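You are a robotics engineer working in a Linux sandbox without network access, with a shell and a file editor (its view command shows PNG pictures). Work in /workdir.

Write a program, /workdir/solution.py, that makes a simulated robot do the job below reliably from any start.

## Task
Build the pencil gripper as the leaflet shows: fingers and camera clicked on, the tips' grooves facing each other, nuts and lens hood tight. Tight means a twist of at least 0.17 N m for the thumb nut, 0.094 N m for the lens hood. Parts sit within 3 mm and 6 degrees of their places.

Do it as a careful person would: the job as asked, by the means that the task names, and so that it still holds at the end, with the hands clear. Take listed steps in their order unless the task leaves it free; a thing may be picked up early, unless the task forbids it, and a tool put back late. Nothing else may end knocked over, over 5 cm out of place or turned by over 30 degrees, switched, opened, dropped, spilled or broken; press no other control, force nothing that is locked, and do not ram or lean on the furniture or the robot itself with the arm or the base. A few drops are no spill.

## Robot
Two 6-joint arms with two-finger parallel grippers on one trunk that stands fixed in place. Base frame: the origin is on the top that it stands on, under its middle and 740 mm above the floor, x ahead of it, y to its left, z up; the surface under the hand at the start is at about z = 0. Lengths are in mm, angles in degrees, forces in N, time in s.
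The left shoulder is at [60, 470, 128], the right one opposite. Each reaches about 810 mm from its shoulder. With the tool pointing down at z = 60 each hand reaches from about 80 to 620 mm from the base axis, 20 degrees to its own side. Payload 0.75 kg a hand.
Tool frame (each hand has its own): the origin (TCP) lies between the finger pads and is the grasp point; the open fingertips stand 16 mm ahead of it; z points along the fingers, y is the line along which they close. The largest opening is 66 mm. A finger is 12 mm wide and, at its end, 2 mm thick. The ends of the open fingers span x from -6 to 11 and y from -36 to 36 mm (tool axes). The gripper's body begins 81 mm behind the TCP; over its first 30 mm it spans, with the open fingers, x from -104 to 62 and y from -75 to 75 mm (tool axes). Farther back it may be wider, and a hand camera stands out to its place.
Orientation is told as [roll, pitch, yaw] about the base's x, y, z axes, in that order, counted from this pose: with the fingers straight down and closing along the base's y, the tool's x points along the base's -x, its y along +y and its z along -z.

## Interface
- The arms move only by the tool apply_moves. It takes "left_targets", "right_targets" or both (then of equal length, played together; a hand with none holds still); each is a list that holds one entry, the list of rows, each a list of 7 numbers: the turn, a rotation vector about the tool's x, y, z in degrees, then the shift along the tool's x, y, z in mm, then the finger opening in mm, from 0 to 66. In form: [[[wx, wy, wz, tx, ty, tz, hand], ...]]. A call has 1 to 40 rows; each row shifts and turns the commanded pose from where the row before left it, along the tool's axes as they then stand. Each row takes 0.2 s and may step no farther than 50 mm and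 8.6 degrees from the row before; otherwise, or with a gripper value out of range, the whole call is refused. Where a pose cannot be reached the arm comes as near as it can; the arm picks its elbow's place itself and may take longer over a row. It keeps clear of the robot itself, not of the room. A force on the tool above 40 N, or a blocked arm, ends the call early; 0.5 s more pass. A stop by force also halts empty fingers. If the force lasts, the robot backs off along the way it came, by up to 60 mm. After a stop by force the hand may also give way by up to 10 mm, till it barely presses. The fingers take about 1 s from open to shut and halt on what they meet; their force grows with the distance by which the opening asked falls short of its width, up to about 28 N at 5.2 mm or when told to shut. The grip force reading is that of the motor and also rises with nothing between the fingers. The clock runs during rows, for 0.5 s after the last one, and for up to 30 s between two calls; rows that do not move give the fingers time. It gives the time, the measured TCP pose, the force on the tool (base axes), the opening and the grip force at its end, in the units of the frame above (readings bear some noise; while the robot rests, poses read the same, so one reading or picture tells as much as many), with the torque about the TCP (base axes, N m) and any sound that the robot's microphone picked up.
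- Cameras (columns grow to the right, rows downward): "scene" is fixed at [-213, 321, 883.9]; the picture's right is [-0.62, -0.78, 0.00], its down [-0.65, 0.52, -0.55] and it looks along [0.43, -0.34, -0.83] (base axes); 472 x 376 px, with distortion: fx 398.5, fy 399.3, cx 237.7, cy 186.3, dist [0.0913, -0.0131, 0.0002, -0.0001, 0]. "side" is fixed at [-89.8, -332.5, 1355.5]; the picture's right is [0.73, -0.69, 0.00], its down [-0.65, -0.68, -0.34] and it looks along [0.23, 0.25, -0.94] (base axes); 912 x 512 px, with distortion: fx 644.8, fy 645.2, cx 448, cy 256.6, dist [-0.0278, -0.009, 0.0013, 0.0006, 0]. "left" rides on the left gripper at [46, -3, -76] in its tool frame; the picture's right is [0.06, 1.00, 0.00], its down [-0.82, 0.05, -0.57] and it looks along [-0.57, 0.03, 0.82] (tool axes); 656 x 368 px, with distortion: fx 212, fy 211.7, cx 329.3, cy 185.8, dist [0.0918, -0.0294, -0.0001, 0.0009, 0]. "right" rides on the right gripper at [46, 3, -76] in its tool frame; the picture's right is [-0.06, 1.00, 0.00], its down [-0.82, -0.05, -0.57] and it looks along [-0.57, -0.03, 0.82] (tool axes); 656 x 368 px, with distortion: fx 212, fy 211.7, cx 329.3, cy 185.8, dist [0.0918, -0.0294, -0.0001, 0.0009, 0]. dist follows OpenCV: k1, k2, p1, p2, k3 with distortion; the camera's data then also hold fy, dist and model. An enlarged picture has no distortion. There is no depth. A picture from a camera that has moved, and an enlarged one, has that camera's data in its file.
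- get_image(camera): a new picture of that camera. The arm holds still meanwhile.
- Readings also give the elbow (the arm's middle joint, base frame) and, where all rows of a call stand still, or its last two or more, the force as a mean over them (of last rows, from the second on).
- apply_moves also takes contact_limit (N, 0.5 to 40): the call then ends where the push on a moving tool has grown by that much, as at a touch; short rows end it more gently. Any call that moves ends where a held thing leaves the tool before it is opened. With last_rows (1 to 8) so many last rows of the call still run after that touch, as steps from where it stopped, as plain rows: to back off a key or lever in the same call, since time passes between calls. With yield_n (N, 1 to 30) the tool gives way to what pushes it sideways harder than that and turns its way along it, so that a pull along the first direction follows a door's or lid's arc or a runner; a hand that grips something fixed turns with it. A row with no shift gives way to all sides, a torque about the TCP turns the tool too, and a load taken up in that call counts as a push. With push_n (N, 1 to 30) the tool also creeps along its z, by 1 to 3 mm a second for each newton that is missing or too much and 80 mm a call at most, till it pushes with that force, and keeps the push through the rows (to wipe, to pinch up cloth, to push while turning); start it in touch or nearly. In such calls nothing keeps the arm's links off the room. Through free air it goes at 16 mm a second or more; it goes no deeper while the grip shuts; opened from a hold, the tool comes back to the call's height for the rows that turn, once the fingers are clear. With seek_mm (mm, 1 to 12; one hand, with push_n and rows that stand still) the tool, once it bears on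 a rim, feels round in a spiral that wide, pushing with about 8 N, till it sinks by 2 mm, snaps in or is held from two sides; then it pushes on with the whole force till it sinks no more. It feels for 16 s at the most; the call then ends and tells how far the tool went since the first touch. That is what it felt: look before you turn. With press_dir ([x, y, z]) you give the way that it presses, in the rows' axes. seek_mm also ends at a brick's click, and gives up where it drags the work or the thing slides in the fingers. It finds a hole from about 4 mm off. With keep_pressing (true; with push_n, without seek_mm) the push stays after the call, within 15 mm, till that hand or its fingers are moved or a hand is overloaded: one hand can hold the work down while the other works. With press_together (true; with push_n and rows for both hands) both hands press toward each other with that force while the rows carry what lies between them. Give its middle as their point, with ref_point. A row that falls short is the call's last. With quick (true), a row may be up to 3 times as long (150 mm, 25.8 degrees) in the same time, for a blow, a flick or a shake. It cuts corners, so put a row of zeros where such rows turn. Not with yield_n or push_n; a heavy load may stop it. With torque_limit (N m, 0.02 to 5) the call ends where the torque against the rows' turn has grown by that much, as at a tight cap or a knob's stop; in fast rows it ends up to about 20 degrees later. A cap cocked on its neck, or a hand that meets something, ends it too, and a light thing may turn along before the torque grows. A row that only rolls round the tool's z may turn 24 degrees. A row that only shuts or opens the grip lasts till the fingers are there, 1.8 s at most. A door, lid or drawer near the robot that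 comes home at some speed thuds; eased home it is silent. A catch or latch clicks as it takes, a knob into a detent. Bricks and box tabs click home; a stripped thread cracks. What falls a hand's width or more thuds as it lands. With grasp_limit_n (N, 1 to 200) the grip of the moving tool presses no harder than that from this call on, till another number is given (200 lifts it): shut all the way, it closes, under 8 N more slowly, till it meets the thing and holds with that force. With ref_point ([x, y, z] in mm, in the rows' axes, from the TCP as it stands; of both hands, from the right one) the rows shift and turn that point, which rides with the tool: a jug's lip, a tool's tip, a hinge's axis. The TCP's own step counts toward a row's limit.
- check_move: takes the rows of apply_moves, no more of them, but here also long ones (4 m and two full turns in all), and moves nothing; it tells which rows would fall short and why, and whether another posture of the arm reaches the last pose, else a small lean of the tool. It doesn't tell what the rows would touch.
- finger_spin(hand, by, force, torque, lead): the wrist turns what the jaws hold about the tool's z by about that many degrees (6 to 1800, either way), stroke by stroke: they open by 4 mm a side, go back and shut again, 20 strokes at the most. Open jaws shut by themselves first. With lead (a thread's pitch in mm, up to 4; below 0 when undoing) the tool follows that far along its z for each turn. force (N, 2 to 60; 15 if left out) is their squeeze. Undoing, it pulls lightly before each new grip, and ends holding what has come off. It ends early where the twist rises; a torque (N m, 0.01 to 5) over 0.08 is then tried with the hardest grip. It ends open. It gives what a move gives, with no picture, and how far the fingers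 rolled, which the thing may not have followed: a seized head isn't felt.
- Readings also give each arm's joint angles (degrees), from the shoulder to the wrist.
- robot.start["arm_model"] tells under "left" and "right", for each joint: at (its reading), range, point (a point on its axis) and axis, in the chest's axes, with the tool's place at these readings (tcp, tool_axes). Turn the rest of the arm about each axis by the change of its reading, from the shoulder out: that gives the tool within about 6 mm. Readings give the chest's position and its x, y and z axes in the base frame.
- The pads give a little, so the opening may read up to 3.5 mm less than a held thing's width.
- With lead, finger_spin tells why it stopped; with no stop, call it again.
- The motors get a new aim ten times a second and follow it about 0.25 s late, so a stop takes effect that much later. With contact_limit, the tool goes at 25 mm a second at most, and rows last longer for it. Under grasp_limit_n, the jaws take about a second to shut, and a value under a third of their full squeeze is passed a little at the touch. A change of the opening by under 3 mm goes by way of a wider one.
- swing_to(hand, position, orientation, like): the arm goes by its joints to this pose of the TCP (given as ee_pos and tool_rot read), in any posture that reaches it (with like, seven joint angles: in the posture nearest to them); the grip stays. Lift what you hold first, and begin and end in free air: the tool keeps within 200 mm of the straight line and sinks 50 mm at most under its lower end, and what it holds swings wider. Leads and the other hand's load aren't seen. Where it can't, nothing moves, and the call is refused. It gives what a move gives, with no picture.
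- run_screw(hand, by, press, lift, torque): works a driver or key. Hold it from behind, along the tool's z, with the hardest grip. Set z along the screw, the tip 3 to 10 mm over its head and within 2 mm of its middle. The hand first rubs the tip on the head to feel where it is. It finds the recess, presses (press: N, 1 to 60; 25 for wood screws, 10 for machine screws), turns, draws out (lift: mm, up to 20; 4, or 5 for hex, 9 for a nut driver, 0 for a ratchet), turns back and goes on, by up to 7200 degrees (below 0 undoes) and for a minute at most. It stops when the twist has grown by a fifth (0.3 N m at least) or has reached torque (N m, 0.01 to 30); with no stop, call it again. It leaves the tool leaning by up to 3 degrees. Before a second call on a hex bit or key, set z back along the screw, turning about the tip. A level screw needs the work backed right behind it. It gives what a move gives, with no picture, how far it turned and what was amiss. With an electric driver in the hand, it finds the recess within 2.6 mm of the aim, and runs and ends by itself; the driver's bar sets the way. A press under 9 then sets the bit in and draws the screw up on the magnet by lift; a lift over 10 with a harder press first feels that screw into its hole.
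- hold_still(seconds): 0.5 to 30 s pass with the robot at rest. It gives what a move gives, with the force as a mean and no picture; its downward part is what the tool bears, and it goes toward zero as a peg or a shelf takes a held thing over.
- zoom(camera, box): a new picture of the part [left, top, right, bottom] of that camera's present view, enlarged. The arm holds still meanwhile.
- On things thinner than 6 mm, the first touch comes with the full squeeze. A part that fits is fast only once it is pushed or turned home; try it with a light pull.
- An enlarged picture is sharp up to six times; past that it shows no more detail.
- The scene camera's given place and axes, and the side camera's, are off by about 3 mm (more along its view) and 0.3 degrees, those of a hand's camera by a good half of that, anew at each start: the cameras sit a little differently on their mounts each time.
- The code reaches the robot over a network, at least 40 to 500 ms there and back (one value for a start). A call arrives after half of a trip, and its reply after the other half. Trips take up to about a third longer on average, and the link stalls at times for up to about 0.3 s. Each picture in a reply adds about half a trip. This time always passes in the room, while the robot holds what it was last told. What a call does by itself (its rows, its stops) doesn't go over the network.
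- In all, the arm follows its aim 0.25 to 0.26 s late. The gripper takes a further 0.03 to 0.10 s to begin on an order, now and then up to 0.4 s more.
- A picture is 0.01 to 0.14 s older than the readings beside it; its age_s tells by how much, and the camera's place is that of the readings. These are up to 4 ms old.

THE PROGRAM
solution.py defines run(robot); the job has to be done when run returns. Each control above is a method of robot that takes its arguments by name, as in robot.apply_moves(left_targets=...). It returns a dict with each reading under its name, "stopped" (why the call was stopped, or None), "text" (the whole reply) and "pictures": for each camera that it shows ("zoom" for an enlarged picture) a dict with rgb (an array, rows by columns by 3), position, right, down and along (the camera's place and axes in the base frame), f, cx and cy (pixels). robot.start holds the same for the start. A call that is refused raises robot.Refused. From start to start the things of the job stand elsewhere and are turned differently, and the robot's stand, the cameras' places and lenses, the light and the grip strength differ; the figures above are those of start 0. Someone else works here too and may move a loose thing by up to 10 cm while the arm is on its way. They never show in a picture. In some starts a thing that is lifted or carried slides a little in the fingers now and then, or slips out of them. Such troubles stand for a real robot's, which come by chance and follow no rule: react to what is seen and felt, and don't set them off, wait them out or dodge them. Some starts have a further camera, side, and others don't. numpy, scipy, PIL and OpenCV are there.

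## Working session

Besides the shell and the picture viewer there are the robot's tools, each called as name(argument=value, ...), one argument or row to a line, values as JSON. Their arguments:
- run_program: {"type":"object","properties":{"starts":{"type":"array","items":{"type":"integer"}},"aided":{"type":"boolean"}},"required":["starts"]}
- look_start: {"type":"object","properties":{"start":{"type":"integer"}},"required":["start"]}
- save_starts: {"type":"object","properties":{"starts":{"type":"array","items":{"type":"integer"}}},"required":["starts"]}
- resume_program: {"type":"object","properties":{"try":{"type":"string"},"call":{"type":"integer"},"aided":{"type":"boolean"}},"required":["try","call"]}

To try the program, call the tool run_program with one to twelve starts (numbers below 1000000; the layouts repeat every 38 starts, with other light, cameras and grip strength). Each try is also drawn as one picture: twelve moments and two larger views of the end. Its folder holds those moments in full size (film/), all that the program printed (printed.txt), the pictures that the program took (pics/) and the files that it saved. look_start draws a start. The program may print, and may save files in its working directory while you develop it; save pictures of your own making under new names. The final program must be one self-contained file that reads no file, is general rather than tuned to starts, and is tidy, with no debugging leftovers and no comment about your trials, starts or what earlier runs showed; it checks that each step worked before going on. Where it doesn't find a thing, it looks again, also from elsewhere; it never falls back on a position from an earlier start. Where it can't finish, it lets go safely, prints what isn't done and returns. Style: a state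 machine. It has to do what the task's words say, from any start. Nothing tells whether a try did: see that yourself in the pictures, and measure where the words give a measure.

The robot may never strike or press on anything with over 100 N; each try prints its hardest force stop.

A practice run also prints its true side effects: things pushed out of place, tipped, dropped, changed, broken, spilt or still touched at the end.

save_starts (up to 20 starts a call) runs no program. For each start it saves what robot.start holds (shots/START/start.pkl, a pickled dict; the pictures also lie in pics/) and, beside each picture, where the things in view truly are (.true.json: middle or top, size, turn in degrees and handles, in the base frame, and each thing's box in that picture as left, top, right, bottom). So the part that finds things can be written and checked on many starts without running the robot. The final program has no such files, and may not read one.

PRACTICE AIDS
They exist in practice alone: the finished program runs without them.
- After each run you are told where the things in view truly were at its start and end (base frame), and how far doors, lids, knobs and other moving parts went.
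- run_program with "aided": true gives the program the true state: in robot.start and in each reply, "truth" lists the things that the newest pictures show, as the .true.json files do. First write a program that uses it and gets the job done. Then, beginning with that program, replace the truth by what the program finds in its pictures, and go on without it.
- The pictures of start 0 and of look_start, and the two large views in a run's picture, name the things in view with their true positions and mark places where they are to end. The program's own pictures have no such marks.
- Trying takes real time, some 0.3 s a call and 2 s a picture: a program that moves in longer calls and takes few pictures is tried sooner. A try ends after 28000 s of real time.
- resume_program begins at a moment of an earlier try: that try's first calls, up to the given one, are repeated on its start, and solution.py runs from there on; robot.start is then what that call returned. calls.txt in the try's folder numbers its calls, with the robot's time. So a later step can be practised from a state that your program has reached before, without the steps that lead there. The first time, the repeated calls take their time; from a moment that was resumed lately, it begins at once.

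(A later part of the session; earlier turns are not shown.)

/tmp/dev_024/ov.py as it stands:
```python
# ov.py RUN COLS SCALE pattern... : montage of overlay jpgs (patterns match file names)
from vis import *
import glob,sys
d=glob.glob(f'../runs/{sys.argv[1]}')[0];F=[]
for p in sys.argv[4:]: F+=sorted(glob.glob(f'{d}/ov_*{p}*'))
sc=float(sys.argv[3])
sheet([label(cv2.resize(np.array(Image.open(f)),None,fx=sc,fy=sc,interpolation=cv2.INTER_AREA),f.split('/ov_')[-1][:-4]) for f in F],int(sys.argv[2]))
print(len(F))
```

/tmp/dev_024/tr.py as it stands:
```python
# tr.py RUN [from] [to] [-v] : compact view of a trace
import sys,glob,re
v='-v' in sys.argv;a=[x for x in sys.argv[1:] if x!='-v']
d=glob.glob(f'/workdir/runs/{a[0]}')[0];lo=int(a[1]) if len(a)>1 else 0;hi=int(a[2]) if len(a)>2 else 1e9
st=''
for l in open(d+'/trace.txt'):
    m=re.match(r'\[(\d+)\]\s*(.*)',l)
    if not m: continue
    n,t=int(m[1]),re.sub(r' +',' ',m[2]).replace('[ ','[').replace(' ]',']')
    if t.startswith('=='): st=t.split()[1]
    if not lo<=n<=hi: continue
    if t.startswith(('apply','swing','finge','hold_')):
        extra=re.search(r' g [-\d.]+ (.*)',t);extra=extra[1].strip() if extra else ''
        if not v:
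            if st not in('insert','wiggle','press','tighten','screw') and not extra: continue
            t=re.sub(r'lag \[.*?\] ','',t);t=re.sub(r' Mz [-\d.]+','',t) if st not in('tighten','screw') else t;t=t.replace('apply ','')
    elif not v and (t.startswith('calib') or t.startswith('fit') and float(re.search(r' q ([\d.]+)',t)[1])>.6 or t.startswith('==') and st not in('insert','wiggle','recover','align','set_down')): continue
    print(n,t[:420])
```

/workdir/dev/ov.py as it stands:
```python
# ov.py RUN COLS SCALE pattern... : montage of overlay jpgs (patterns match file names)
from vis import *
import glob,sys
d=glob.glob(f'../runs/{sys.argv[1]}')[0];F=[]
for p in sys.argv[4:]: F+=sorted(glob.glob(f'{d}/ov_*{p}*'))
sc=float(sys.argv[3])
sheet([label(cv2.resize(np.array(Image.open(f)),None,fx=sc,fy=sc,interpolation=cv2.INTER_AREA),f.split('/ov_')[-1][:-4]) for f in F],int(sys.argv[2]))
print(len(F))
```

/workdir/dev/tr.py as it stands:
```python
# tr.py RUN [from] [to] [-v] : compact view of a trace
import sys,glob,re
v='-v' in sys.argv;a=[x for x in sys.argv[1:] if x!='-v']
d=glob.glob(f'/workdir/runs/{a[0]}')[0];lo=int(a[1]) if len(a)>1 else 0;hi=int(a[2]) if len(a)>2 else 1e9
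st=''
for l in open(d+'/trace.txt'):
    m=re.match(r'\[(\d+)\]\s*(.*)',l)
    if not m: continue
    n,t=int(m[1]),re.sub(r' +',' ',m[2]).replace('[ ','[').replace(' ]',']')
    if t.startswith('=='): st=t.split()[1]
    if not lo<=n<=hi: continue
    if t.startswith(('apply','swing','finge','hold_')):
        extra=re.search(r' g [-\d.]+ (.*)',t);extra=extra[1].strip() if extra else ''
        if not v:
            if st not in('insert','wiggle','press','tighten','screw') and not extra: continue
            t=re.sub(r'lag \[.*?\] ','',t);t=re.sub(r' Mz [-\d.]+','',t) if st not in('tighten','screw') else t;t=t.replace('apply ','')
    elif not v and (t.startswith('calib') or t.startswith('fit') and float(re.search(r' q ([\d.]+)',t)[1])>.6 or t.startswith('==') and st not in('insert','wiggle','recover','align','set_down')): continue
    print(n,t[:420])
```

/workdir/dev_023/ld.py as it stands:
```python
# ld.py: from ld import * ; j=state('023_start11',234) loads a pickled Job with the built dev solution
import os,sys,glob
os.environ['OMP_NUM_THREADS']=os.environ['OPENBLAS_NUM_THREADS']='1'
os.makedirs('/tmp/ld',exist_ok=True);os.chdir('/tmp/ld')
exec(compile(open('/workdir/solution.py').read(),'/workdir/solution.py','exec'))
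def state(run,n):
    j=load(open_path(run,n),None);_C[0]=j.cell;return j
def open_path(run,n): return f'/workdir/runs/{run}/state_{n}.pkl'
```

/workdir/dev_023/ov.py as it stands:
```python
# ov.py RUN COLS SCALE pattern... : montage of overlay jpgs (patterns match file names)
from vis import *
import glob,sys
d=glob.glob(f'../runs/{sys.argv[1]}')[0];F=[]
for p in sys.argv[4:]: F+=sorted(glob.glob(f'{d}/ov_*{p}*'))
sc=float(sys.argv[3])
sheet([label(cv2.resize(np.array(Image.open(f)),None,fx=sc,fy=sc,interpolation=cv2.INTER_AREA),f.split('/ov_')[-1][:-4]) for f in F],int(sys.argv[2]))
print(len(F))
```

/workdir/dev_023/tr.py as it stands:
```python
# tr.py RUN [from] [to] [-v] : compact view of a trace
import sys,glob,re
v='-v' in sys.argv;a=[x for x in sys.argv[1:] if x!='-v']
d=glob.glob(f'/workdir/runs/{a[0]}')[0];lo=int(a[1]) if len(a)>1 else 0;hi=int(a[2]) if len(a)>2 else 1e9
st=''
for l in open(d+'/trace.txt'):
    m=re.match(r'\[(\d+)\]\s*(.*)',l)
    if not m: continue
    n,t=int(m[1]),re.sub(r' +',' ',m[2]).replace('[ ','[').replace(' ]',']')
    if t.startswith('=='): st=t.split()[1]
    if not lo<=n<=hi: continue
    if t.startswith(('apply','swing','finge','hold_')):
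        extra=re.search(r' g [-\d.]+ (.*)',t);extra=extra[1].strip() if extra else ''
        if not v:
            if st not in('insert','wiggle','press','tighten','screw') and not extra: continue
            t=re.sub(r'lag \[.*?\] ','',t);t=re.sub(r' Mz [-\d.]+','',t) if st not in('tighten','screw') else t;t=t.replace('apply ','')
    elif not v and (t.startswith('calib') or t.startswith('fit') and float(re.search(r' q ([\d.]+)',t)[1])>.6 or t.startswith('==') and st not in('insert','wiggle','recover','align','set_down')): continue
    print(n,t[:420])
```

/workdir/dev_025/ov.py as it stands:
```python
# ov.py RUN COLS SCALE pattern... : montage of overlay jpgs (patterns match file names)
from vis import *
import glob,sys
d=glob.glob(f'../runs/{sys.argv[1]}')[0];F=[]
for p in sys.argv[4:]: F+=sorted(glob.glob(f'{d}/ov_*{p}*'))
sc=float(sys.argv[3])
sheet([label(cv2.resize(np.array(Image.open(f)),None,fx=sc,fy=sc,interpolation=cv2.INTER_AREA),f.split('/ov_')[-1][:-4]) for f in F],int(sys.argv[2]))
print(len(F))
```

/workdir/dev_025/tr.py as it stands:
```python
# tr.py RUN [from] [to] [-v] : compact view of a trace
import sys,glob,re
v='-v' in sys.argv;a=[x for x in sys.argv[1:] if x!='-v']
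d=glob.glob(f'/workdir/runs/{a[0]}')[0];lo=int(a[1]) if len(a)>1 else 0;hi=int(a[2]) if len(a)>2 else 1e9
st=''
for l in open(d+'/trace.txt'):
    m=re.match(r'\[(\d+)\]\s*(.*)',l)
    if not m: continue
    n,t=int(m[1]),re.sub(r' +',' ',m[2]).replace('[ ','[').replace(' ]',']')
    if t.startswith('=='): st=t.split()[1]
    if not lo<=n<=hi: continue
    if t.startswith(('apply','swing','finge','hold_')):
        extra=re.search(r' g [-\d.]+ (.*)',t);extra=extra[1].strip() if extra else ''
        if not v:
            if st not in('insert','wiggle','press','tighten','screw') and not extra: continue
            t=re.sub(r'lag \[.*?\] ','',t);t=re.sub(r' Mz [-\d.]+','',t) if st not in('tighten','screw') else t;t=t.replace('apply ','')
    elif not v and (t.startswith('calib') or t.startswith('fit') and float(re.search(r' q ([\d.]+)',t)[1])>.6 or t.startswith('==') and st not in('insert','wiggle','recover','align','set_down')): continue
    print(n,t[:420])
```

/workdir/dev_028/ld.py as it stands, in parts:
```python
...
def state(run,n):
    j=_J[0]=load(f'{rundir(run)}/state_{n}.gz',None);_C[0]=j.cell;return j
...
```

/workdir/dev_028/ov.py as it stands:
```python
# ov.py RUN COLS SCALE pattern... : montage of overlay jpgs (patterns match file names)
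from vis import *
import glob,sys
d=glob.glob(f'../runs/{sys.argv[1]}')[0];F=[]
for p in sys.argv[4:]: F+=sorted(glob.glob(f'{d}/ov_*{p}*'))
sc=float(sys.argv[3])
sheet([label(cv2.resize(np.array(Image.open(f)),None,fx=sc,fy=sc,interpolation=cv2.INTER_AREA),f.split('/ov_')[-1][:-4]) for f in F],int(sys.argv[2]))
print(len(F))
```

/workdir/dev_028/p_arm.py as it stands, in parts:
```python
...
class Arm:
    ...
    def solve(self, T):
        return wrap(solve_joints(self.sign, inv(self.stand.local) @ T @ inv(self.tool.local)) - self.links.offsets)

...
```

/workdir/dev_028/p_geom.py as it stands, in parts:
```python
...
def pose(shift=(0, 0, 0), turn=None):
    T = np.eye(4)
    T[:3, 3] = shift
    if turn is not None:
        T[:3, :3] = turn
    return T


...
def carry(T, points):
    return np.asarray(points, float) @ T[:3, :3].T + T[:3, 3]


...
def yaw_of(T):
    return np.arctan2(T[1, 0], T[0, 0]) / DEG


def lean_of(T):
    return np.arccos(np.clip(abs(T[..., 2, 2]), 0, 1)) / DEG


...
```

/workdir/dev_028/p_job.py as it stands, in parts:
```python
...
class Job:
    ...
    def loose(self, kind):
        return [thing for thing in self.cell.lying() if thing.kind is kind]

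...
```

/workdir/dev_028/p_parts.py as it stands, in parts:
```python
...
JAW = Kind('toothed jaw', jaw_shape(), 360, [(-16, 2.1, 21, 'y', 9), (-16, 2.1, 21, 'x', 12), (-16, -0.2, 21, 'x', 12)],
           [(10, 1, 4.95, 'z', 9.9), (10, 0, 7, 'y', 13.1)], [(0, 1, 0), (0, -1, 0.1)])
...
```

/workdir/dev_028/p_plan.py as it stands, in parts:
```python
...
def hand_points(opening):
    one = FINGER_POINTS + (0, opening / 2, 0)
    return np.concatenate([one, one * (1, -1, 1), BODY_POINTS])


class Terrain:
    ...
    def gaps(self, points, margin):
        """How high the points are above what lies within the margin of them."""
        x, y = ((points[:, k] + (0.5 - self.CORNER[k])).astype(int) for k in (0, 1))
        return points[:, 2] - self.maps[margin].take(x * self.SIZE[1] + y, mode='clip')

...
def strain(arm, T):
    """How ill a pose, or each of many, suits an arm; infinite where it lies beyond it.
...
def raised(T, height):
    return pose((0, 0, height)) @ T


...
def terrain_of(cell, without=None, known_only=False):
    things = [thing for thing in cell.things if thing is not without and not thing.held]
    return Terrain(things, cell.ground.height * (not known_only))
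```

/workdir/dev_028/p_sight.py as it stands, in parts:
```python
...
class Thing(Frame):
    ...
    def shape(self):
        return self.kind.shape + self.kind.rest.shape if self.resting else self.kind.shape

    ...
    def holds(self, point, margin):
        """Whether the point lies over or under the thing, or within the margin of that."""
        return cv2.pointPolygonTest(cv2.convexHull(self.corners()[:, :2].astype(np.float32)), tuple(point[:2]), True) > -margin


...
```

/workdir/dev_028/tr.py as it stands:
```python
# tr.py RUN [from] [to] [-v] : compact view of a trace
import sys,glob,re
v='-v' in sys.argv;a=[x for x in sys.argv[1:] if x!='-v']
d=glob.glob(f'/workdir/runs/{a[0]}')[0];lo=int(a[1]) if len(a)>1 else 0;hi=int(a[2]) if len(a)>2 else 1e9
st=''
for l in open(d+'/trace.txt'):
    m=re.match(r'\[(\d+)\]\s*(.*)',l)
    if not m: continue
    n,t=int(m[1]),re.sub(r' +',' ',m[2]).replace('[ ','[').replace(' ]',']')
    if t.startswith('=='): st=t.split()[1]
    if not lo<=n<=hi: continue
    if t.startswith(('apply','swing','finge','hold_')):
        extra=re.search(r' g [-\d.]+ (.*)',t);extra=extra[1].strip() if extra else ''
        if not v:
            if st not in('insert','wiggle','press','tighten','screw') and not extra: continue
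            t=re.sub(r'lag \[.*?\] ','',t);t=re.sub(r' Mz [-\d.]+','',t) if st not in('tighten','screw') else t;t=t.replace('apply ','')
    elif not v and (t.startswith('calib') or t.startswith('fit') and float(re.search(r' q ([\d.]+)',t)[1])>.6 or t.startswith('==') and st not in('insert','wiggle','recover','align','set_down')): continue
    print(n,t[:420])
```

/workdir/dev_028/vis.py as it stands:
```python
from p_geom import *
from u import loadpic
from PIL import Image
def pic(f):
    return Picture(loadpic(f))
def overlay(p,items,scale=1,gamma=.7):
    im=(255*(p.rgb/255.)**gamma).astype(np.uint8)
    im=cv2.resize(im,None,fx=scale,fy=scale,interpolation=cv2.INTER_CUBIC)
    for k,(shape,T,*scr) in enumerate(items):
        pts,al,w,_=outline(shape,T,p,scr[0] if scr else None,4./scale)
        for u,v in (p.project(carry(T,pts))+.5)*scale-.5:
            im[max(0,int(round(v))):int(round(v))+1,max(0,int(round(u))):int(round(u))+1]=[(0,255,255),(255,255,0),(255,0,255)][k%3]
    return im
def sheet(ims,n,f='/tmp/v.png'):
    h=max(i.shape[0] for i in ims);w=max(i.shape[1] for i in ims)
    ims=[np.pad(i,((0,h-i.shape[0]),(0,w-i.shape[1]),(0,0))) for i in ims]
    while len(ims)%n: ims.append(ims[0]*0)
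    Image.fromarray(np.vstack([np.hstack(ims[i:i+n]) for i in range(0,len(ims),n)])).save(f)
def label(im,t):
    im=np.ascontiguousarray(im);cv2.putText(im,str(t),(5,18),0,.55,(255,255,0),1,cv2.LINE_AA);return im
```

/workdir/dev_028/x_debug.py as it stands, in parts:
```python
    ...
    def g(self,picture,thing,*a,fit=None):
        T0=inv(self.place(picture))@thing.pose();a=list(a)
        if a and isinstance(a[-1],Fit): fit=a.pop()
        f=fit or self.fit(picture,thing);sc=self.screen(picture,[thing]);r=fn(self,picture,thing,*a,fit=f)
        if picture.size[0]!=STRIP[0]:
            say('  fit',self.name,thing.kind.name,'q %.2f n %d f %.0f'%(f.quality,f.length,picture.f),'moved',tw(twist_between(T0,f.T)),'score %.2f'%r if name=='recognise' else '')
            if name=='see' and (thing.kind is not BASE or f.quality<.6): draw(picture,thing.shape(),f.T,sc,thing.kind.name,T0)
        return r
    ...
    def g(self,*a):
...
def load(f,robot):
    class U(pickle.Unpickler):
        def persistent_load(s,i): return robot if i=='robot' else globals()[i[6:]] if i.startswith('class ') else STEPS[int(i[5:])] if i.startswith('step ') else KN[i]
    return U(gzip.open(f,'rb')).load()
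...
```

```bash
cd /workdir/dev; cat ld.py; cat x_reach.py; ls ../runs/026*; python - <<'E'
import json
for s in (18,):
  for c in ('scene','side'):
    d=json.load(open(f'/workdir/shots/{s}/pics/000_{c}.true.json'))
    print([(t['name'],t['centre'],t['yaw']) for t in d['things']])
E
```

```text
# exec(open('ld.py').read()) with a dev build; j=state(run,call); j,eye,p=shot(run,call)
import os,sys,glob
os.environ['OMP_NUM_THREADS']=os.environ['OPENBLAS_NUM_THREADS']='1'
os.makedirs('/tmp/ld',exist_ok=True);os.chdir('/tmp/ld')
exec(compile(open('/workdir/solution.py').read(),'/workdir/solution.py','exec'))
def rundir(run): return glob.glob(f'/workdir/runs/{run}')[0]
def state(run,n):
    j=_J[0]=load(f'{rundir(run)}/state_{n}.gz',None);_C[0]=j.cell;return j
def shot(run,n):
    j,eye,q,jpg,st=load(f'{rundir(run)}/pic_{n}.gz',None);_C[0]=j.cell;_J[0]=j;R=q.read
    p=Picture(dict(rgb=cv2.imdecode(jpg,1),f=q.f,cx=q.centre[0]+.5,cy=q.centre[1]+.5,position=R[:3,3],right=R[:3,0],down=R[:3,1],along=R[:3,2]));p.turn=q.turn
    return j,eye,p
def show(*ims,cols=2):
    h=max(i.shape[0] for i in ims);w=max(i.shape[1] for i in ims);ims=[np.pad(i,((0,h-i.shape[0]),(0,w-i.shape[1]),(0,0))) for i in ims];cols=min(cols,len(ims))
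    while len(ims)%cols: ims.append(ims[0]*0)
    cv2.imwrite('/tmp/v.png',np.vstack([np.hstack(ims[i:i+cols]) for i in range(0,len(ims),cols)])[...,::-1])
from p_job import *
import pickle
def run(robot):
    cell=Cell(robot);rng=np.random.default_rng(int(abs(robot.start['left_ee_pos'][0]*1000)));out=[]
    for n in range(700):
        arm=cell.arms[n%2]
        while True:
            r,b=rng.uniform(110,230),rng.uniform(-30,125)*DEG*arm.sign
            p=arm.shoulder[:3,3]*(1,1,0)+(r*np.cos(b),r*np.sin(b),rng.uniform(14,40))
            T=pose(p)@at(yaw=rng.uniform(-180,180))@DOWN@pitched(rng.uniform(-50,50))
            out_=unit((p-arm.shoulder[:3,3])*(1,1,0))
            way=[pose(out_*d)@T for d in np.linspace(150,0,16)]
            qs=[arm.solve(W) for W in way]
            if all(comfortable(q,1) for q in qs) and abs(np.diff(qs,axis=0)).max()<25 and carry(T,hand_points(66.))[:,2].min()>-3: break
        q0=arm.joints;top=joints_near(arm,raised(way[0],120))
        if top is None: continue
        path=[q0+(top-q0)*t for t in np.linspace(0,1,7)[1:]]+qs
        cmd=arm.command;rows=[]
        for q in path:
            g=arm.read_pose(q);s=twist_between(cmd,g);cmd=twisted(cmd,s);rows.append([*map(float,s[3:]/DEG),*map(float,s[:3]),66.])
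        try: r=robot.check_move(**{arm.side+'_targets':[rows]})
        except robot.Refused as e: r={'text':'REFUSED '+str(e)}
        out.append((arm.side,np.array(path),r['text']))
        if n<12: print(r)
        if n%50==0: pickle.dump(out,open('reach.pkl','wb'))
    pickle.dump(out,open('reach.pkl','wb'))
../runs/026_start0:
calls.txt
film
film.png
pics
printed.txt
reach.pkl
solution.py

../runs/026_start38:
calls.txt
film
film.png
pics
printed.txt
reach.pkl
solution.py
[('gripper motor', [113.0, 2.0, 28.0], -17.0), ('driver board', [396.0, 125.0, 18.0], -108.0), ('light ring', [101.0, 132.0, 4.0], -32.0), ('motor shell', [305.0, 127.0, 12.0], -103.0), ('jaw guide', [126.0, 270.0, 8.0], -141.0), ('pinion', [184.0, 33.0, 5.0], 41.0), ('slotted cover', [336.0, 287.0, 15.0], -99.0), ('ball bearing', [181.0, -273.0, 5.0], 128.0), ('toothed jaw', [351.0, -168.0, 17.0], 27.0), ('grooved tip', [275.0, -187.0, 15.0], 93.0), ('toothed jaw', [210.0, -452.0, 17.0], -1.0), ('grooved tip', [446.0, -360.0, 15.0], 172.0), ('camera post', [191.0, -158.0, 25.0], -65.0), ('thumb nut', [172.0, -359.0, 12.0], -61.0), ('gripper finger', [388.0, -368.0, 26.0], 0.0), ('thumb nut', [304.0, -226.0, 12.0], 88.0)]
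[('gripper motor', [113.0, 2.0, 28.0], -17.0), ('driver board', [396.0, 125.0, 18.0], -108.0), ('light ring', [101.0, 132.0, 4.0], -32.0), ('motor shell', [305.0, 127.0, 12.0], -103.0), ('jaw guide', [126.0, 270.0, 8.0], -141.0), ('pinion', [184.0, 33.0, 5.0], 41.0), ('slotted cover', [336.0, 287.0, 15.0], -99.0), ('ball bearing', [181.0, -273.0, 5.0], 128.0), ('toothed jaw', [351.0, -168.0, 17.0], 27.0), ('grooved tip', [275.0, -187.0, 15.0], 93.0), ('toothed jaw', [210.0, -452.0, 17.0], -1.0), ('grooved tip', [446.0, -360.0, 15.0], 172.0), ('camera post', [191.0, -158.0, 25.0], -65.0), ('thumb nut', [172.0, -359.0, 12.0], -61.0), ('gripper finger', [388.0, -368.0, 26.0], 0.0), ('thumb nut', [304.0, -226.0, 12.0], 88.0)]
```

```bash
cd /workdir/dev; export OMP_NUM_THREADS=1; cat > /tmp/a.py <<'E'
exec(open('/workdir/dev/ld.py').read())
j=state('028_start18',343)
part=j.loose(JAW)[0];print(part.pose()[:3,3],yaw_of(part.pose()))
arm=j.cell.arms[1];print(arm.side,arm.links.offsets,arm.stand.local[:3,3])
terrain=terrain_of(j.cell,part)
for h in holds(JAW):
    T=part.pose()@h.tool
    if T[2,2]<-.6 and abs(T[2,1])<.25:
        s=strain(arm,T)
        if np.isfinite(s) and s<60:
            P=carry(T,hand_points(h.width+8));g=terrain.gaps(P,1)
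            print('w',h.width,'lean %.0f'%lean_of(T),'strain %.1f %.1f'%(s,strain(arm,raised(T,20))),'clear %.1f'%g.min(),P[g.argmin()].round(),hand_points(h.width+8)[g.argmin()].round(),arm.solve(T).round())
E
python /tmp/a.py
```

```text
[ 212.61 -455.39   -0.  ] -2.0326201680651312
right [ 0.01  0.1   0.24 -1.82 -0.89 -3.32] [  60.86 -469.85  128.86]
w 9 lean 24 strain 0.0 0.0 clear -5.4 [ 234. -490.   55.] [-19. -36. -34.] [  4.  -7. 144.   4.  68.   7.]
w 9 lean 32 strain 0.0 0.0 clear -14.9 [ 234. -485.   45.] [-17. -31. -28.] [  3.  -0. 140.   5.  73.   7.]
w 9 lean 45 strain 0.0 0.0 clear -23.7 [ 239. -485.   36.] [-17. -31. -28.] [  2.  11. 133.   5.  82.   6.]
w 9 lean 40 strain 0.0 0.0 clear -20.1 [ 237. -485.   40.] [-17. -31. -28.] [  3.   7. 136.   5.  78.   6.]
w 9 lean 50 strain 0.0 0.0 clear -27.4 [ 240. -485.   33.] [-17. -31. -28.] [  2.  15. 131.   5.  85.   6.]
w 12 lean 32 strain 43.6 inf clear 15.9 [ 208. -451.   16.] [ -2. -12.  16.] [ 43. -10. 151. -22.  65. -26.]
w 12 lean 45 strain 28.8 22.1 clear 16.0 [ 208. -452.   16.] [ -2. -12.  16.] [ 50.   1. 147. -25.  72. -16.]
w 12 lean 40 strain 34.3 26.9 clear 16.0 [ 208. -451.   16.] [ -2. -12.  16.] [ 48.  -3. 149. -24.  70. -19.]
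w 12 lean 50 strain 23.7 17.6 clear 3.7 [ 224. -298.    4.] [-110.  -22.  -94.] [ 52.   6. 146. -26.  75. -13.]
w 12 lean 50 strain 24.2 18.1 clear 11.6 [ 178. -352.   36.] [ 56. -22. -72.] [ 52.   5. 146. -26.  75. 166.]
w 12 lean 40 strain 34.9 27.4 clear 15.2 [ 208. -451.   15.] [ 9. 12. 16.] [ 47.  -5. 150. -25.  70. 160.]
w 12 lean 45 strain 29.3 22.6 clear 15.2 [ 208. -451.   15.] [ 9. 12. 16.] [ 50.  -0. 148. -26.  73. 163.]
w 12 lean 32 strain 44.4 inf clear -62.2 [ 120. -429.  108.] [-25. -77. -72.] [ 42. -11. 152. -23.  66. 153.]
w 12 lean 32 strain 45.8 inf clear -65.4 [ 121. -426.  105.] [ 25.  77. -72.] [ 43. -10. 152. -23.  65. -26.]
w 12 lean 45 strain 31.1 24.2 clear 16.0 [ 208. -454.   16.] [ -2. -12.  16.] [ 50.   1. 148. -25.  72. -16.]
w 12 lean 40 strain 36.6 29.0 clear 16.0 [ 208. -454.   16.] [ -2. -12.  16.] [ 48.  -3. 149. -25.  69. -20.]
w 12 lean 50 strain 26.0 19.6 clear 3.7 [ 224. -301.    4.] [-110.  -22.  -94.] [ 52.   6. 146. -26.  75. -14.]
w 12 lean 50 strain 26.5 20.1 clear 6.9 [ 178. -351.   31.] [ 62. -22. -72.] [ 51.   4. 147. -26.  75. 166.]
w 12 lean 40 strain 37.2 29.5 clear 15.2 [ 208. -453.   15.] [ 9. 12. 16.] [ 47.  -5. 150. -25.  70. 159.]
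w 12 lean 45 strain 31.7 24.7 clear 15.2 [ 208. -453.   15.] [ 9. 12. 16.] [ 49.  -0. 148. -26.  73. 163.]
w 12 lean 32 strain 46.6 inf clear -65.5 [ 121. -426.  104.] [-19. -77. -72.] [ 42. -12. 152. -23.  66. 153.]
w 13.1 lean 15 strain 0.0 0.0 clear -30.1 [ 244. -484.   30.] [-13. -27. -16.] [  3.  -7. 145.   4.  58.   7.]
w 13.1 lean 30 strain 0.0 0.0 clear -33.6 [ 246. -484.   26.] [ -8. -27. -16.] [  2.   5. 136.   4.  70.   6.]
w 13.1 lean 45 strain 0.0 0.0 clear -43.2 [ 254. -484.   17.] [-13. -27. -16.] [  2.  16. 128.   4.  81.   5.]
```

View /workdir/runs/028_start18/ground_0343.png

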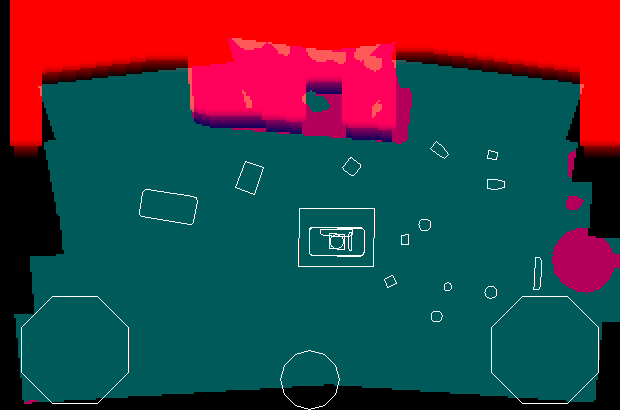

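```bash
cd /workdir/dev; python ov.py 028_start18 1 1 '0343*'; python - <<'E'
import cv2,numpy as np
a=cv2.imread('/tmp/v.png');b=cv2.imread('/workdir/shots/18/pics/000_side.png');print(a.shape,b.shape)
s=1000/a.shape[1];a=cv2.resize(a,None,fx=s,fy=s,interpolation=cv2.INTER_AREA);b=cv2.resize(b,(1000,561))
cv2.imwrite('/tmp/v.png',np.vstack([a,b]))
E
```

```text
1
(351, 1320, 3) (512, 912, 3)
```

View /tmp/v.png

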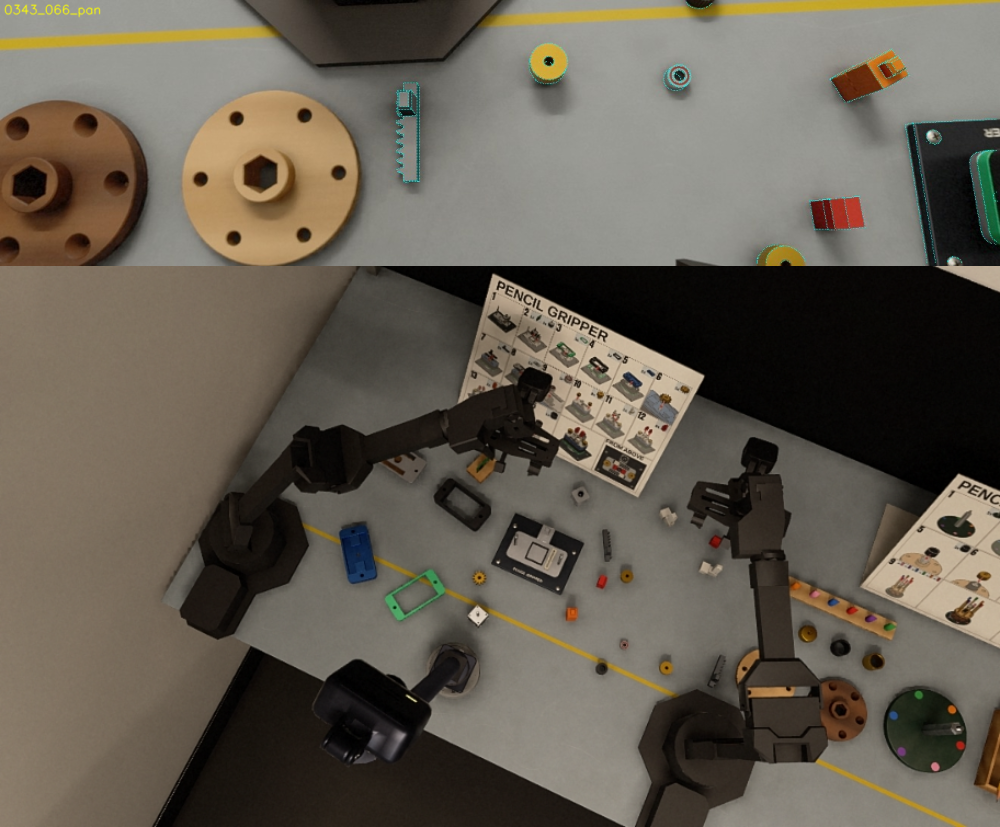

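```bash
cd /workdir/dev; cat p_find.py
```

```text
from p_sight import *

# ---------------------------------------------------------------- finding things

def likely_places(picture, kind, colours, free, scale):
    """Pixels round which edges of all directions and the kind's tints lie thick; scale is in pixels to the mm."""
    gx, gy = (cv2.Scharr(cv2.resize(picture.tone, colours.shape[1::-1], interpolation=cv2.INTER_AREA), -1, *way) / 32
              for way in ((1, 0), (0, 1)))
    tensor = np.dstack([(gx * gx).sum(2), (gx * gy).sum(2), (gy * gy).sum(2)])
    tinted = cv2.dilate(np.max([likeness(colours, tint) for tint in kind.tints], 0), np.ones((3, 3)))
    weight, size = free * tinted / (tensor[..., 0] + tensor[..., 2] + 0.1), 0.45 * kind.radius * scale / COARSE
    xx, xy, yy = cv2.GaussianBlur(tensor * weight[..., None], (0, 0), size, borderType=cv2.BORDER_CONSTANT).transpose(2, 0, 1)
    corner = ((xx + yy) / 2 - np.hypot((xx - yy) / 2, xy)) * size
    vs, us = np.nonzero((corner >= cv2.dilate(corner, np.ones((2 * int(size) + 1,) * 2))) & (corner > 0.12))
    return (np.c_[us, vs][np.argsort(-corner[vs, us])[:6]] + 0.5) * COARSE - 0.5


def on_plane(picture, camera, pixel, height):
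    ray = camera[:3, :3] @ np.r_[picture.rays(pixel), 1]
    return camera[:3, 3] + ray * (height - camera[2, 3]) / ray[2]


class Sighting:
    """A fit of a kind that lies on the table in one of its lays, or is propped (lay None).
    Of two readings of one place, that with more edges to show is worth more."""

    def __init__(self, kind, T, fit, score, lay):
        self.kind, self.T, self.fit, self.score, self.lay = kind, T, fit, score, lay
        self.middle, self.worth = carry(T, kind.centre), (score - FOUND) * np.sqrt(fit.length)

    def enter(self, eye, picture, thing=None):
        """Makes it a thing of the cell, or what is known of this thing."""
        thing = thing or eye.cell.add(self.kind, self.T, 0)
        thing.put_down(None, self.T, spread(50, 30) if self.lay is None else on_table(self.T, 50, 30), self.lay is None)
        thing.score, thing.resting = self.score, self.kind.rest is not None and self.lay is self.kind.lays[0]
        eye.accept(picture, thing, self.fit, self.kind.centre, self.kind.radius)
        return thing


def table_sightings(eye, picture, screen, kind, pixel, lay):
    """Tries the kind near the pixel, lying in this way and turned every way."""
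    camera, shape, centre, trials = eye.place(picture), kind.shape_at(lay), carry(lay, kind.centre), []
    spot = on_plane(picture, camera, pixel, centre[2])
    size = kind.radius * picture.f / norm(spot - camera[:3, 3])
    shrink, period = int(np.clip(size / 22, 2, 5)), 360 if lean_of(lay) > 1 else kind.period
    for yaw in np.linspace(0, period, int(period * DEG * size / (2.6 * shrink)) + 1, endpoint=False):
        T = at(*spot[:2], 0, yaw) @ at(*-centre[:2]) @ lay
        for score, shift, _ in slide(picture, shape, inv(camera) @ T, 0.8 * size + 8, screen, shrink, 1):
            if score > 0.33:
                trials.append((score, pose(on_plane(picture, camera, pixel + shift, centre[2]) - spot) @ T))
    for _, T in sorted(trials, key=lambda trial: -trial[0])[:4]:
        H = adjoint(inv(T)) @ eye.frame.motion()
        doubt = H @ eye.cell.estimate.cov @ H.T + on_table(T, 6, 8)
        fit = refine(picture, shape, inv(camera) @ T, inv(camera) @ T, doubt, screen, 3 + 2 * shrink, 4)
        yield Sighting(kind, T, fit, eye.rate(picture, shape, fit, screen), lay)


def ranked(sightings):
    return sorted((each for each in sightings if each.worth > 0), key=lambda each: -each.worth)


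def see_again(eye, picture):
    """Sees again the known things in the picture. Tells which of them should show well and don't."""
    missing = []
    for thing in sorted(eye.cell.lying(), key=lambda thing: -thing.kind.radius):
        share = eye.in_view(picture, thing)
        if share > 0.6 and eye.recognise(picture, thing) < 0.25 and share > 0.9:
            missing.append(thing)
    return missing


def scan(eye, picture, wanted, tipped=()):
    """Adds things of the wanted kinds, of which some may have tipped over.
    A thing of a poor score gives way to a better reading of the same place."""
    cell = eye.cell
    colours, scale = eye.colours(picture, picture.coarse()), picture.f / eye.frame.pose()[2, 3]
    for small in (False, True):
        doubtful = [thing for thing in cell.lying() if thing.score < SURE and thing.kind.radius <= 50]
        screen = eye.screen(picture, doubtful)
        free = 1 - cv2.dilate(covered(picture, screen), np.ones((3, 3)))
        if small:
            free *= 1 - too_broad(clutter(eye, picture, screen))
        for each in ranked(each for kind in wanted if (kind.radius <= 50) == small
                           for pixel in likely_places(picture, kind, colours, free, scale)
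                           for lay in (kind.lays if kind in tipped else kind.lays[:1])
                           for each in table_sightings(eye, picture, screen, kind, pixel, lay)):
            centre = carry(eye.place(picture) @ each.fit.T, each.kind.centre)
            rivals = [thing for thing in cell.things if thing.holds(centre, 4)]
            if all(thing in doubtful and thing.score < each.score - 0.03 for thing in rivals):
                cell.things = [thing for thing in cell.things if thing not in rivals]
                each.enter(eye, picture)


def sides_of(kind, step):
    """Directions, step radians apart, from which the kind can be seen; those that look alike count once."""
    index = np.arange(int(4 * np.pi / step ** 2)) + 0.5
    z, angle = 1 - 2 * index / len(index), index * np.pi * (3 - np.sqrt(5))
    likes, kept = np.array(kind.likes)[:, :3, :3], np.zeros((0, 3))
    for way in np.c_[np.sqrt(1 - z * z) * np.cos(angle), np.sqrt(1 - z * z) * np.sin(angle), z]:
        if not (kept @ (likes @ way).T > np.cos(0.7 * step)).any():
            kept = np.r_[kept, [way]]
    return kept


def unexplained(picture, known):
    """The picture with little heed for the edges of the known shape."""
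    marks = np.zeros(picture.size[::-1], np.uint8)
    us, vs = picture.project(outline(known, SAME, picture, None, 2)[0]).round().astype(int).clip(0, picture.size - 1).T
    marks[vs, us] = 1
    return picture.heeding(1 - 0.75 * cv2.dilate(marks, round_kernel(7)))


def propped_sightings(eye, picture, screen, kind, spot):
    """Tries the kind with its middle near the spot, turned every way in space. The picture heeds no known edges."""
    camera, middle, trials = eye.place(picture), pose(kind.centre), []
    spot, shape = carry(inv(camera), spot), kind.shape.placed(inv(middle))
    size = kind.radius * picture.f / norm(spot)
    shrink = int(np.clip(size / 14, 1, 10))
    for way in sides_of(kind, 0.3):
        facing = aligning(way, -unit(spot))
        for score, shift, spin in slide(picture, shape, pose(spot) @ facing, 0.7 * size + 8, None, shrink, 1, np.arange(0, 360, 10) * DEG):
            trials.append((score, shifted_in_view(picture, pose(spot, rot(unit(spot) * spin)) @ facing, shift)))
    for _, T in sorted(trials, key=lambda trial: -trial[0])[:8]:
        doubt = spread((4, 4, 0.06 * norm(spot)), 12, middle @ aligning((0, 0, 1), unit(T[:3, 3]) @ T[:3, :3]))
        T = start = T @ inv(middle)
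        for reach in (4 + 2 * shrink, 6):
            fit = refine(picture, kind.shape, T, start, doubt, screen, reach, 4)
            T = fit.T
        yield Sighting(kind, camera @ T, fit, eye.rate(picture, kind.shape, fit, screen, False), None)


def propped_guesses(eye, picture, kind, terrain):
    """The few places of a panorama where the kind most likely lies on other things."""
    known, camera, sightings = eye.screen(picture), eye.place(picture), []
    picture = unexplained(picture, known)
    colours = eye.colours(picture, picture.coarse())
    free = cv2.resize(picture.heed ** 2, colours.shape[1::-1], interpolation=cv2.INTER_AREA) * (1 - too_broad(clutter(eye, picture, known)))
    for pixel in likely_places(picture, kind, colours, free, picture.f / (camera[2, 3] - 40)):
        for height in (15, 65, 110, 150):
            spot = on_plane(picture, camera, pixel, height)
            if terrain.clearance(ring(disc(kind.radius), 0) + spot, 12) < 25 + 0.5 * kind.radius:
                sightings += [each for each in propped_sightings(eye, picture, known, kind, spot) if terrain.bears(kind, each.T, 20)]
    best = []
    for each in sorted(sightings, key=lambda each: -each.score):
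        if each.score > 0.3 and all(norm(each.middle - other.middle) > 30 for other in best):
            best.append(each)
    return best[:3]


def study(eye, kind, T, terrain):
    """Looks closely where the kind seems to lie at T, and enters the best reading: on the table, or on other things."""
    picture, middle = eye.aim(carry(T, kind.shape.corners()), 20 + 0.3 * kind.radius), carry(T, kind.centre)
    see_again(eye, picture)
    screen, pixel = eye.screen(picture), picture.project(carry(inv(eye.place(picture)), middle))
    lying = ranked(each for lay in kind.lays for each in table_sightings(eye, picture, screen, kind, pixel, lay)
                   if not any(thing.holds(each.middle, 0) for thing in eye.cell.things))
    propped = ranked(each for each in propped_sightings(eye, unexplained(picture, screen), screen, kind, middle)
                     if terrain.bears(kind, each.T, 8) and all(each.fit.quality > other.fit.quality + 0.05 for other in lying[:1]))
    return any(each.enter(eye, picture) for each in ranked(lying[:1] + propped[:1])[:1])


def confirm(eye, part):
    """Looks closely at a loose part and at its neighbours. Tells whether it is there, be it turned or tipped over."""
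    kind, picture = part.kind, eye.aim(part.corners(), 22)
    looser = spread(3, 6, pose(kind.centre)) if part.propped else on_table(part.pose(), 6, 10)
    fit, screen = eye.refit(picture, part, [(SAME, looser)]), eye.screen(picture, [part])
    score = max(eye.rate(picture, part.shape(), fit, screen, not part.propped), fit.quality - CLEAR + FOUND)
    pixel = picture.project(carry(inv(eye.place(picture)), part.middle()))
    others = ranked(each for lay in kind.lays if not part.propped for each in table_sightings(eye, picture, screen, kind, pixel, lay))
    if others and others[0].worth > 1.15 * Sighting(kind, part.pose(), fit, score, None).worth:
        others[0].enter(eye, picture, part)
    elif score < FOUND or not eye.see(picture, part, fit=fit):
        return False
    for thing in eye.cell.lying():
        if thing is not part and thing.kind is not BASE and eye.in_view(picture, thing) > 0.6:
            eye.recognise(picture, thing)
    return True


def round_kernel(size):
    return cv2.getStructuringElement(cv2.MORPH_ELLIPSE, (size, size))


def clutter(eye, picture, known):
    """The coarse pixels that show neither bare table, nor a mere line on it, nor the known shape."""
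    edges = norm(np.dstack([cv2.Scharr(picture.tone, -1, 1, 0), cv2.Scharr(picture.tone, -1, 0, 1)])) / 32 > 0.4
    busy = cv2.resize(edges.astype(np.float32), tuple(picture.size // COARSE), interpolation=cv2.INTER_AREA) > 0.3
    busy |= likeness(eye.colours(picture, picture.coarse()), 'table') < 0.2
    busy = (busy & (cv2.dilate(covered(picture, known), round_kernel(11)) == 0)).astype(np.uint8)
    return cv2.morphologyEx(cv2.morphologyEx(busy, cv2.MORPH_CLOSE, round_kernel(17)), cv2.MORPH_OPEN, round_kernel(13))


def too_broad(busy):
    """The clutter that is too broad to be a small part, as a printed card is."""
    core = (cv2.blur(busy.astype(np.float32), (61, 31)) > 0.8).astype(np.uint8)
    return cv2.dilate(core, np.ones((35, 65))) * cv2.morphologyEx(busy, cv2.MORPH_CLOSE, round_kernel(31))


class Ground:
    """Where the table has been seen bare, and where something stands that is none of the known things."""
    CORNER, SIZE, STEP = np.array([-200, -900]), np.array([1100, 1800]), 4

    def __init__(self):
        self.seen, self.bare = np.zeros((2, *self.SIZE // self.STEP), bool)
        self.height = self.wall = np.zeros(self.seen.shape, np.float32)

    def mark(self, eye, picture, camera):
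        busy = clutter(eye, picture, sum(thing.shape().placed(inv(camera) @ thing.pose()) for thing in eye.cell.things))
        cells = (np.indices(self.seen.shape).transpose(1, 2, 0) + 0.5) * self.STEP + self.CORNER
        pixels = picture.project(carry(inv(camera), np.pad(cells, ((0, 0), (0, 0), (0, 1)))))
        seen = picture.inside(pixels, 12)
        self.seen |= seen
        self.bare |= seen & (picture.sample(pixels / COARSE, cv2.dilate(busy, round_kernel(3)))[..., 0] == 0)
        self.rebuild()

    def rebuild(self):
        """Unknown things are taken to be as high as a tall part. Behind the last bare place, a card may lean."""
        rows = np.arange(len(self.bare), dtype=np.float32)[:, None]
        last = np.where(self.seen.any(0), (self.bare * rows).max(0, keepdims=True), len(rows)).astype(np.float32)
        last = cv2.morphologyEx(last, cv2.MORPH_OPEN, np.ones((1, 21)))
        self.wall = np.clip((rows - np.maximum(last, (440 - self.CORNER[0]) / self.STEP)) * self.STEP * 1.85, 0, 268)
        self.height = np.maximum(self.wall, 60 * (self.seen & ~self.bare & (self.wall == 0)))
        self.height = np.maximum(self.height, cv2.dilate(self.wall * (self.wall > 65), np.ones((5, 5))))

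    def walled(self, point):
        return self.wall[tuple(np.clip((point[:2] - self.CORNER) // self.STEP, 0, np.array(self.wall.shape) - 1).astype(int))] > 25


def covered(picture, shape):
    """The coarse pixels that the shape, given in the camera's axes, covers."""
    width, height = picture.size // COARSE
    pixels = (np.dstack(np.meshgrid(np.arange(width), np.arange(height))).reshape(-1, 2) + 0.5) * COARSE - 0.5
    return (shape.cast(picture.rays(pixels))[1] >= 0).reshape(height, width).astype(np.float32)


class Cell:
    """The robot and all that it knows of its table."""

    def __init__(self, robot):
        self.link, self.estimate, self.ground, self.things = Link(robot), Estimate(), Ground(), []
        self.arms = self.link.arms = [Arm(self.link, self.estimate, side) for side in ('left', 'right')]
        for arm in self.arms:
            arm.eye = Eye(self, arm)
            self.add(PEDESTAL, at(*arm.shoulder[:2, 3]), 0)
        self.add(POLE, at(), 0)

    def add(self, kind, T, doubt):
        self.things.append(Thing(self.estimate, kind, None, T, doubt))
        return self.things[-1]

    def lying(self):
        """The base and the loose parts."""
        return [thing for thing in self.things if thing.parent is None and (thing.kind.grips or thing.kind is BASE)]

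    def take_up(self, part, arm, turn, hold):
        """The fingers have shut on the part: they centre it and square it, and leave the rest of its pose as it was.
        From here on its axes are those of the turn of its symmetry that the hold goes by."""
        if part.resting:
            self.add(part.kind.rest, part.pose(), on_table(part.pose(), 1.5, 2))
        off = twist_between(PADS, inv(arm.pose()) @ part.pose() @ turn @ hold @ PADS) * (1, 0, 1, 0, 1, 0)
        part.resting, part.held = False, True
        part.put(arm.tool, twisted(PADS, off) @ inv(hold @ PADS), spread(0.1, 0.3))
        part.loosen(in_hand(part, 0.4, 1.0))
```

```bash
cd /workdir/dev; python tr.py 028_start32 | grep -n -E 'recover|MOUNTED|RELAY' | cut -c1-200
```

```text
12:125 MOUNTED driver board [-0.19 0.39 0. -0.01 -2.33 -0.12] base [321.31 0.75 0.01] -90.32
22:155 MOUNTED motor [0.21 -0.34 0.04 0.12 0.43 -0.45] base [321.17 0.69 0.01] -90.29
25:165 == recover 2 cpu 70 the grip on the light ring is not as wide as it should be
47:235 MOUNTED light ring [-0.49 0.1 0.04 0.01 -0.1 0.14] base [321.39 0.57 0.01] -90.29
67:272 MOUNTED motor shell [0.35 0.11 0.04 0.12 -0. 0.03] base [321.36 0.66 0.01] -90.28
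85:307 MOUNTED jaw guide [0.62 0.15 -0.02 0.03 0.17 0.12] base [321.35 0.73 0.01] -90.27
99:340 MOUNTED pinion [0.53 -0.54 -0. 0.03 0.13 -0.14] base [321.38 0.63 0.01] -90.26
112:383 MOUNTED toothed jaw [1.34 -0.25 0.02 -0.06 -0.09 -0.24] base [321.42 0.61 0.01] -90.25
124:420 MOUNTED toothed jaw [0.06 -0.38 0.02 -0.09 -0.17 -0.19] base [321.4 0.63 0.01] -90.25
137:452 MOUNTED slotted cover [-0.02 0.17 0.01 0.04 0.03 0.01] base [321.36 0.69 0.01] -90.25
148:479 MOUNTED ball bearing [0.24 -0.23 -0.03 0.22 -0.21 -0.84] base [321.43 0.74 0.01] -90.24
194:648 MOUNTED thumb nut [0.29 0.18 -0.01 0.31 -0.86 -1.24] base [321.26 1.01 0.01] -90.23
195:648 plan right thumb nut [189. -328. -0.] tilt 0 cost 4.3 lean 8 w 23.7 open 37.7 37.7 yaw 47 RELAY [165. 0. 0.]
196:654 plan right thumb nut [189. -328. -0.] tilt 0 cost 3.8 lean 8 w 23.7 open 37.7 37.7 yaw 48 RELAY [165. 0. 0.]
225:751 MOUNTED thumb nut [-0.03 -0.07 -0.01 0.25 0.27 -0.52] base [321.23 0.93 0.01] -90.21
243:793 == recover 12 cpu 183 the gripper finger does not go in
263:823 == recover 12 cpu 188 the gripper finger does not go in
284:855 == recover 12 cpu 192 the gripper finger does not go in
285:858 plan right gripper finger [331. 21. 117.] tilt 0 cost 3.7 lean 1 w 8.0 open None 22 yaw -180 RELAY [166. -0. 0.]
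312:923 == recover 12 cpu 201 the gripper finger does not go in
342:992 == recover 12 cpu 220 the gripper finger does not go in
360:1016 == recover 12 cpu 222 the gripper finger does not go in
379:1047 == recover 12 cpu 227 the gripper finger does not go in
380:1050 plan left gripper finger [341. 10. 114.] tilt 1 cost 4.2 lean 1 w 18.8 open None 32.75 yaw 180 RELAY [164. 0. 0.]
397:1111 MOUNTED gripper finger [0.5 -0.23 0.02 -0.03 -0.08 -0.5] base [321.26 1.07 0.01] -90.19
411:1146 MOUNTED gripper finger [0.6 0.2 0.04 -0.01 -0.01 0.65] base [321.24 1.07 0.] -90.19
424:1183 MOUNTED grooved tip [0.19 -0.4 0.02 0.15 -0.04 -1.99] base [321.25 1.09 0.] -90.18
437:1213 MOUNTED grooved tip [0.86 0.83 0.01 -0.37 0.11 0.4] base [321.25 1.09 0.] -90.18
449:1242 MOUNTED camera post [-0.37 0.11 0.05 0.01 0.22 -0.04] base [321.25 1.1 0.] -90.18
460:1277 MOUNTED camera [-0.44 0.13 0.02 0.01 -0.06 -0.12] base [321.26 1.09 0.] -90.18
472:1324 == recover 18 cpu 270 the fingers missed the lens hood
505:1497 MOUNTED lens hood [0.14 -0.07 -0.01 0.09 0.08 -0.29] base [321.25 1.07 0.] -90.19
```

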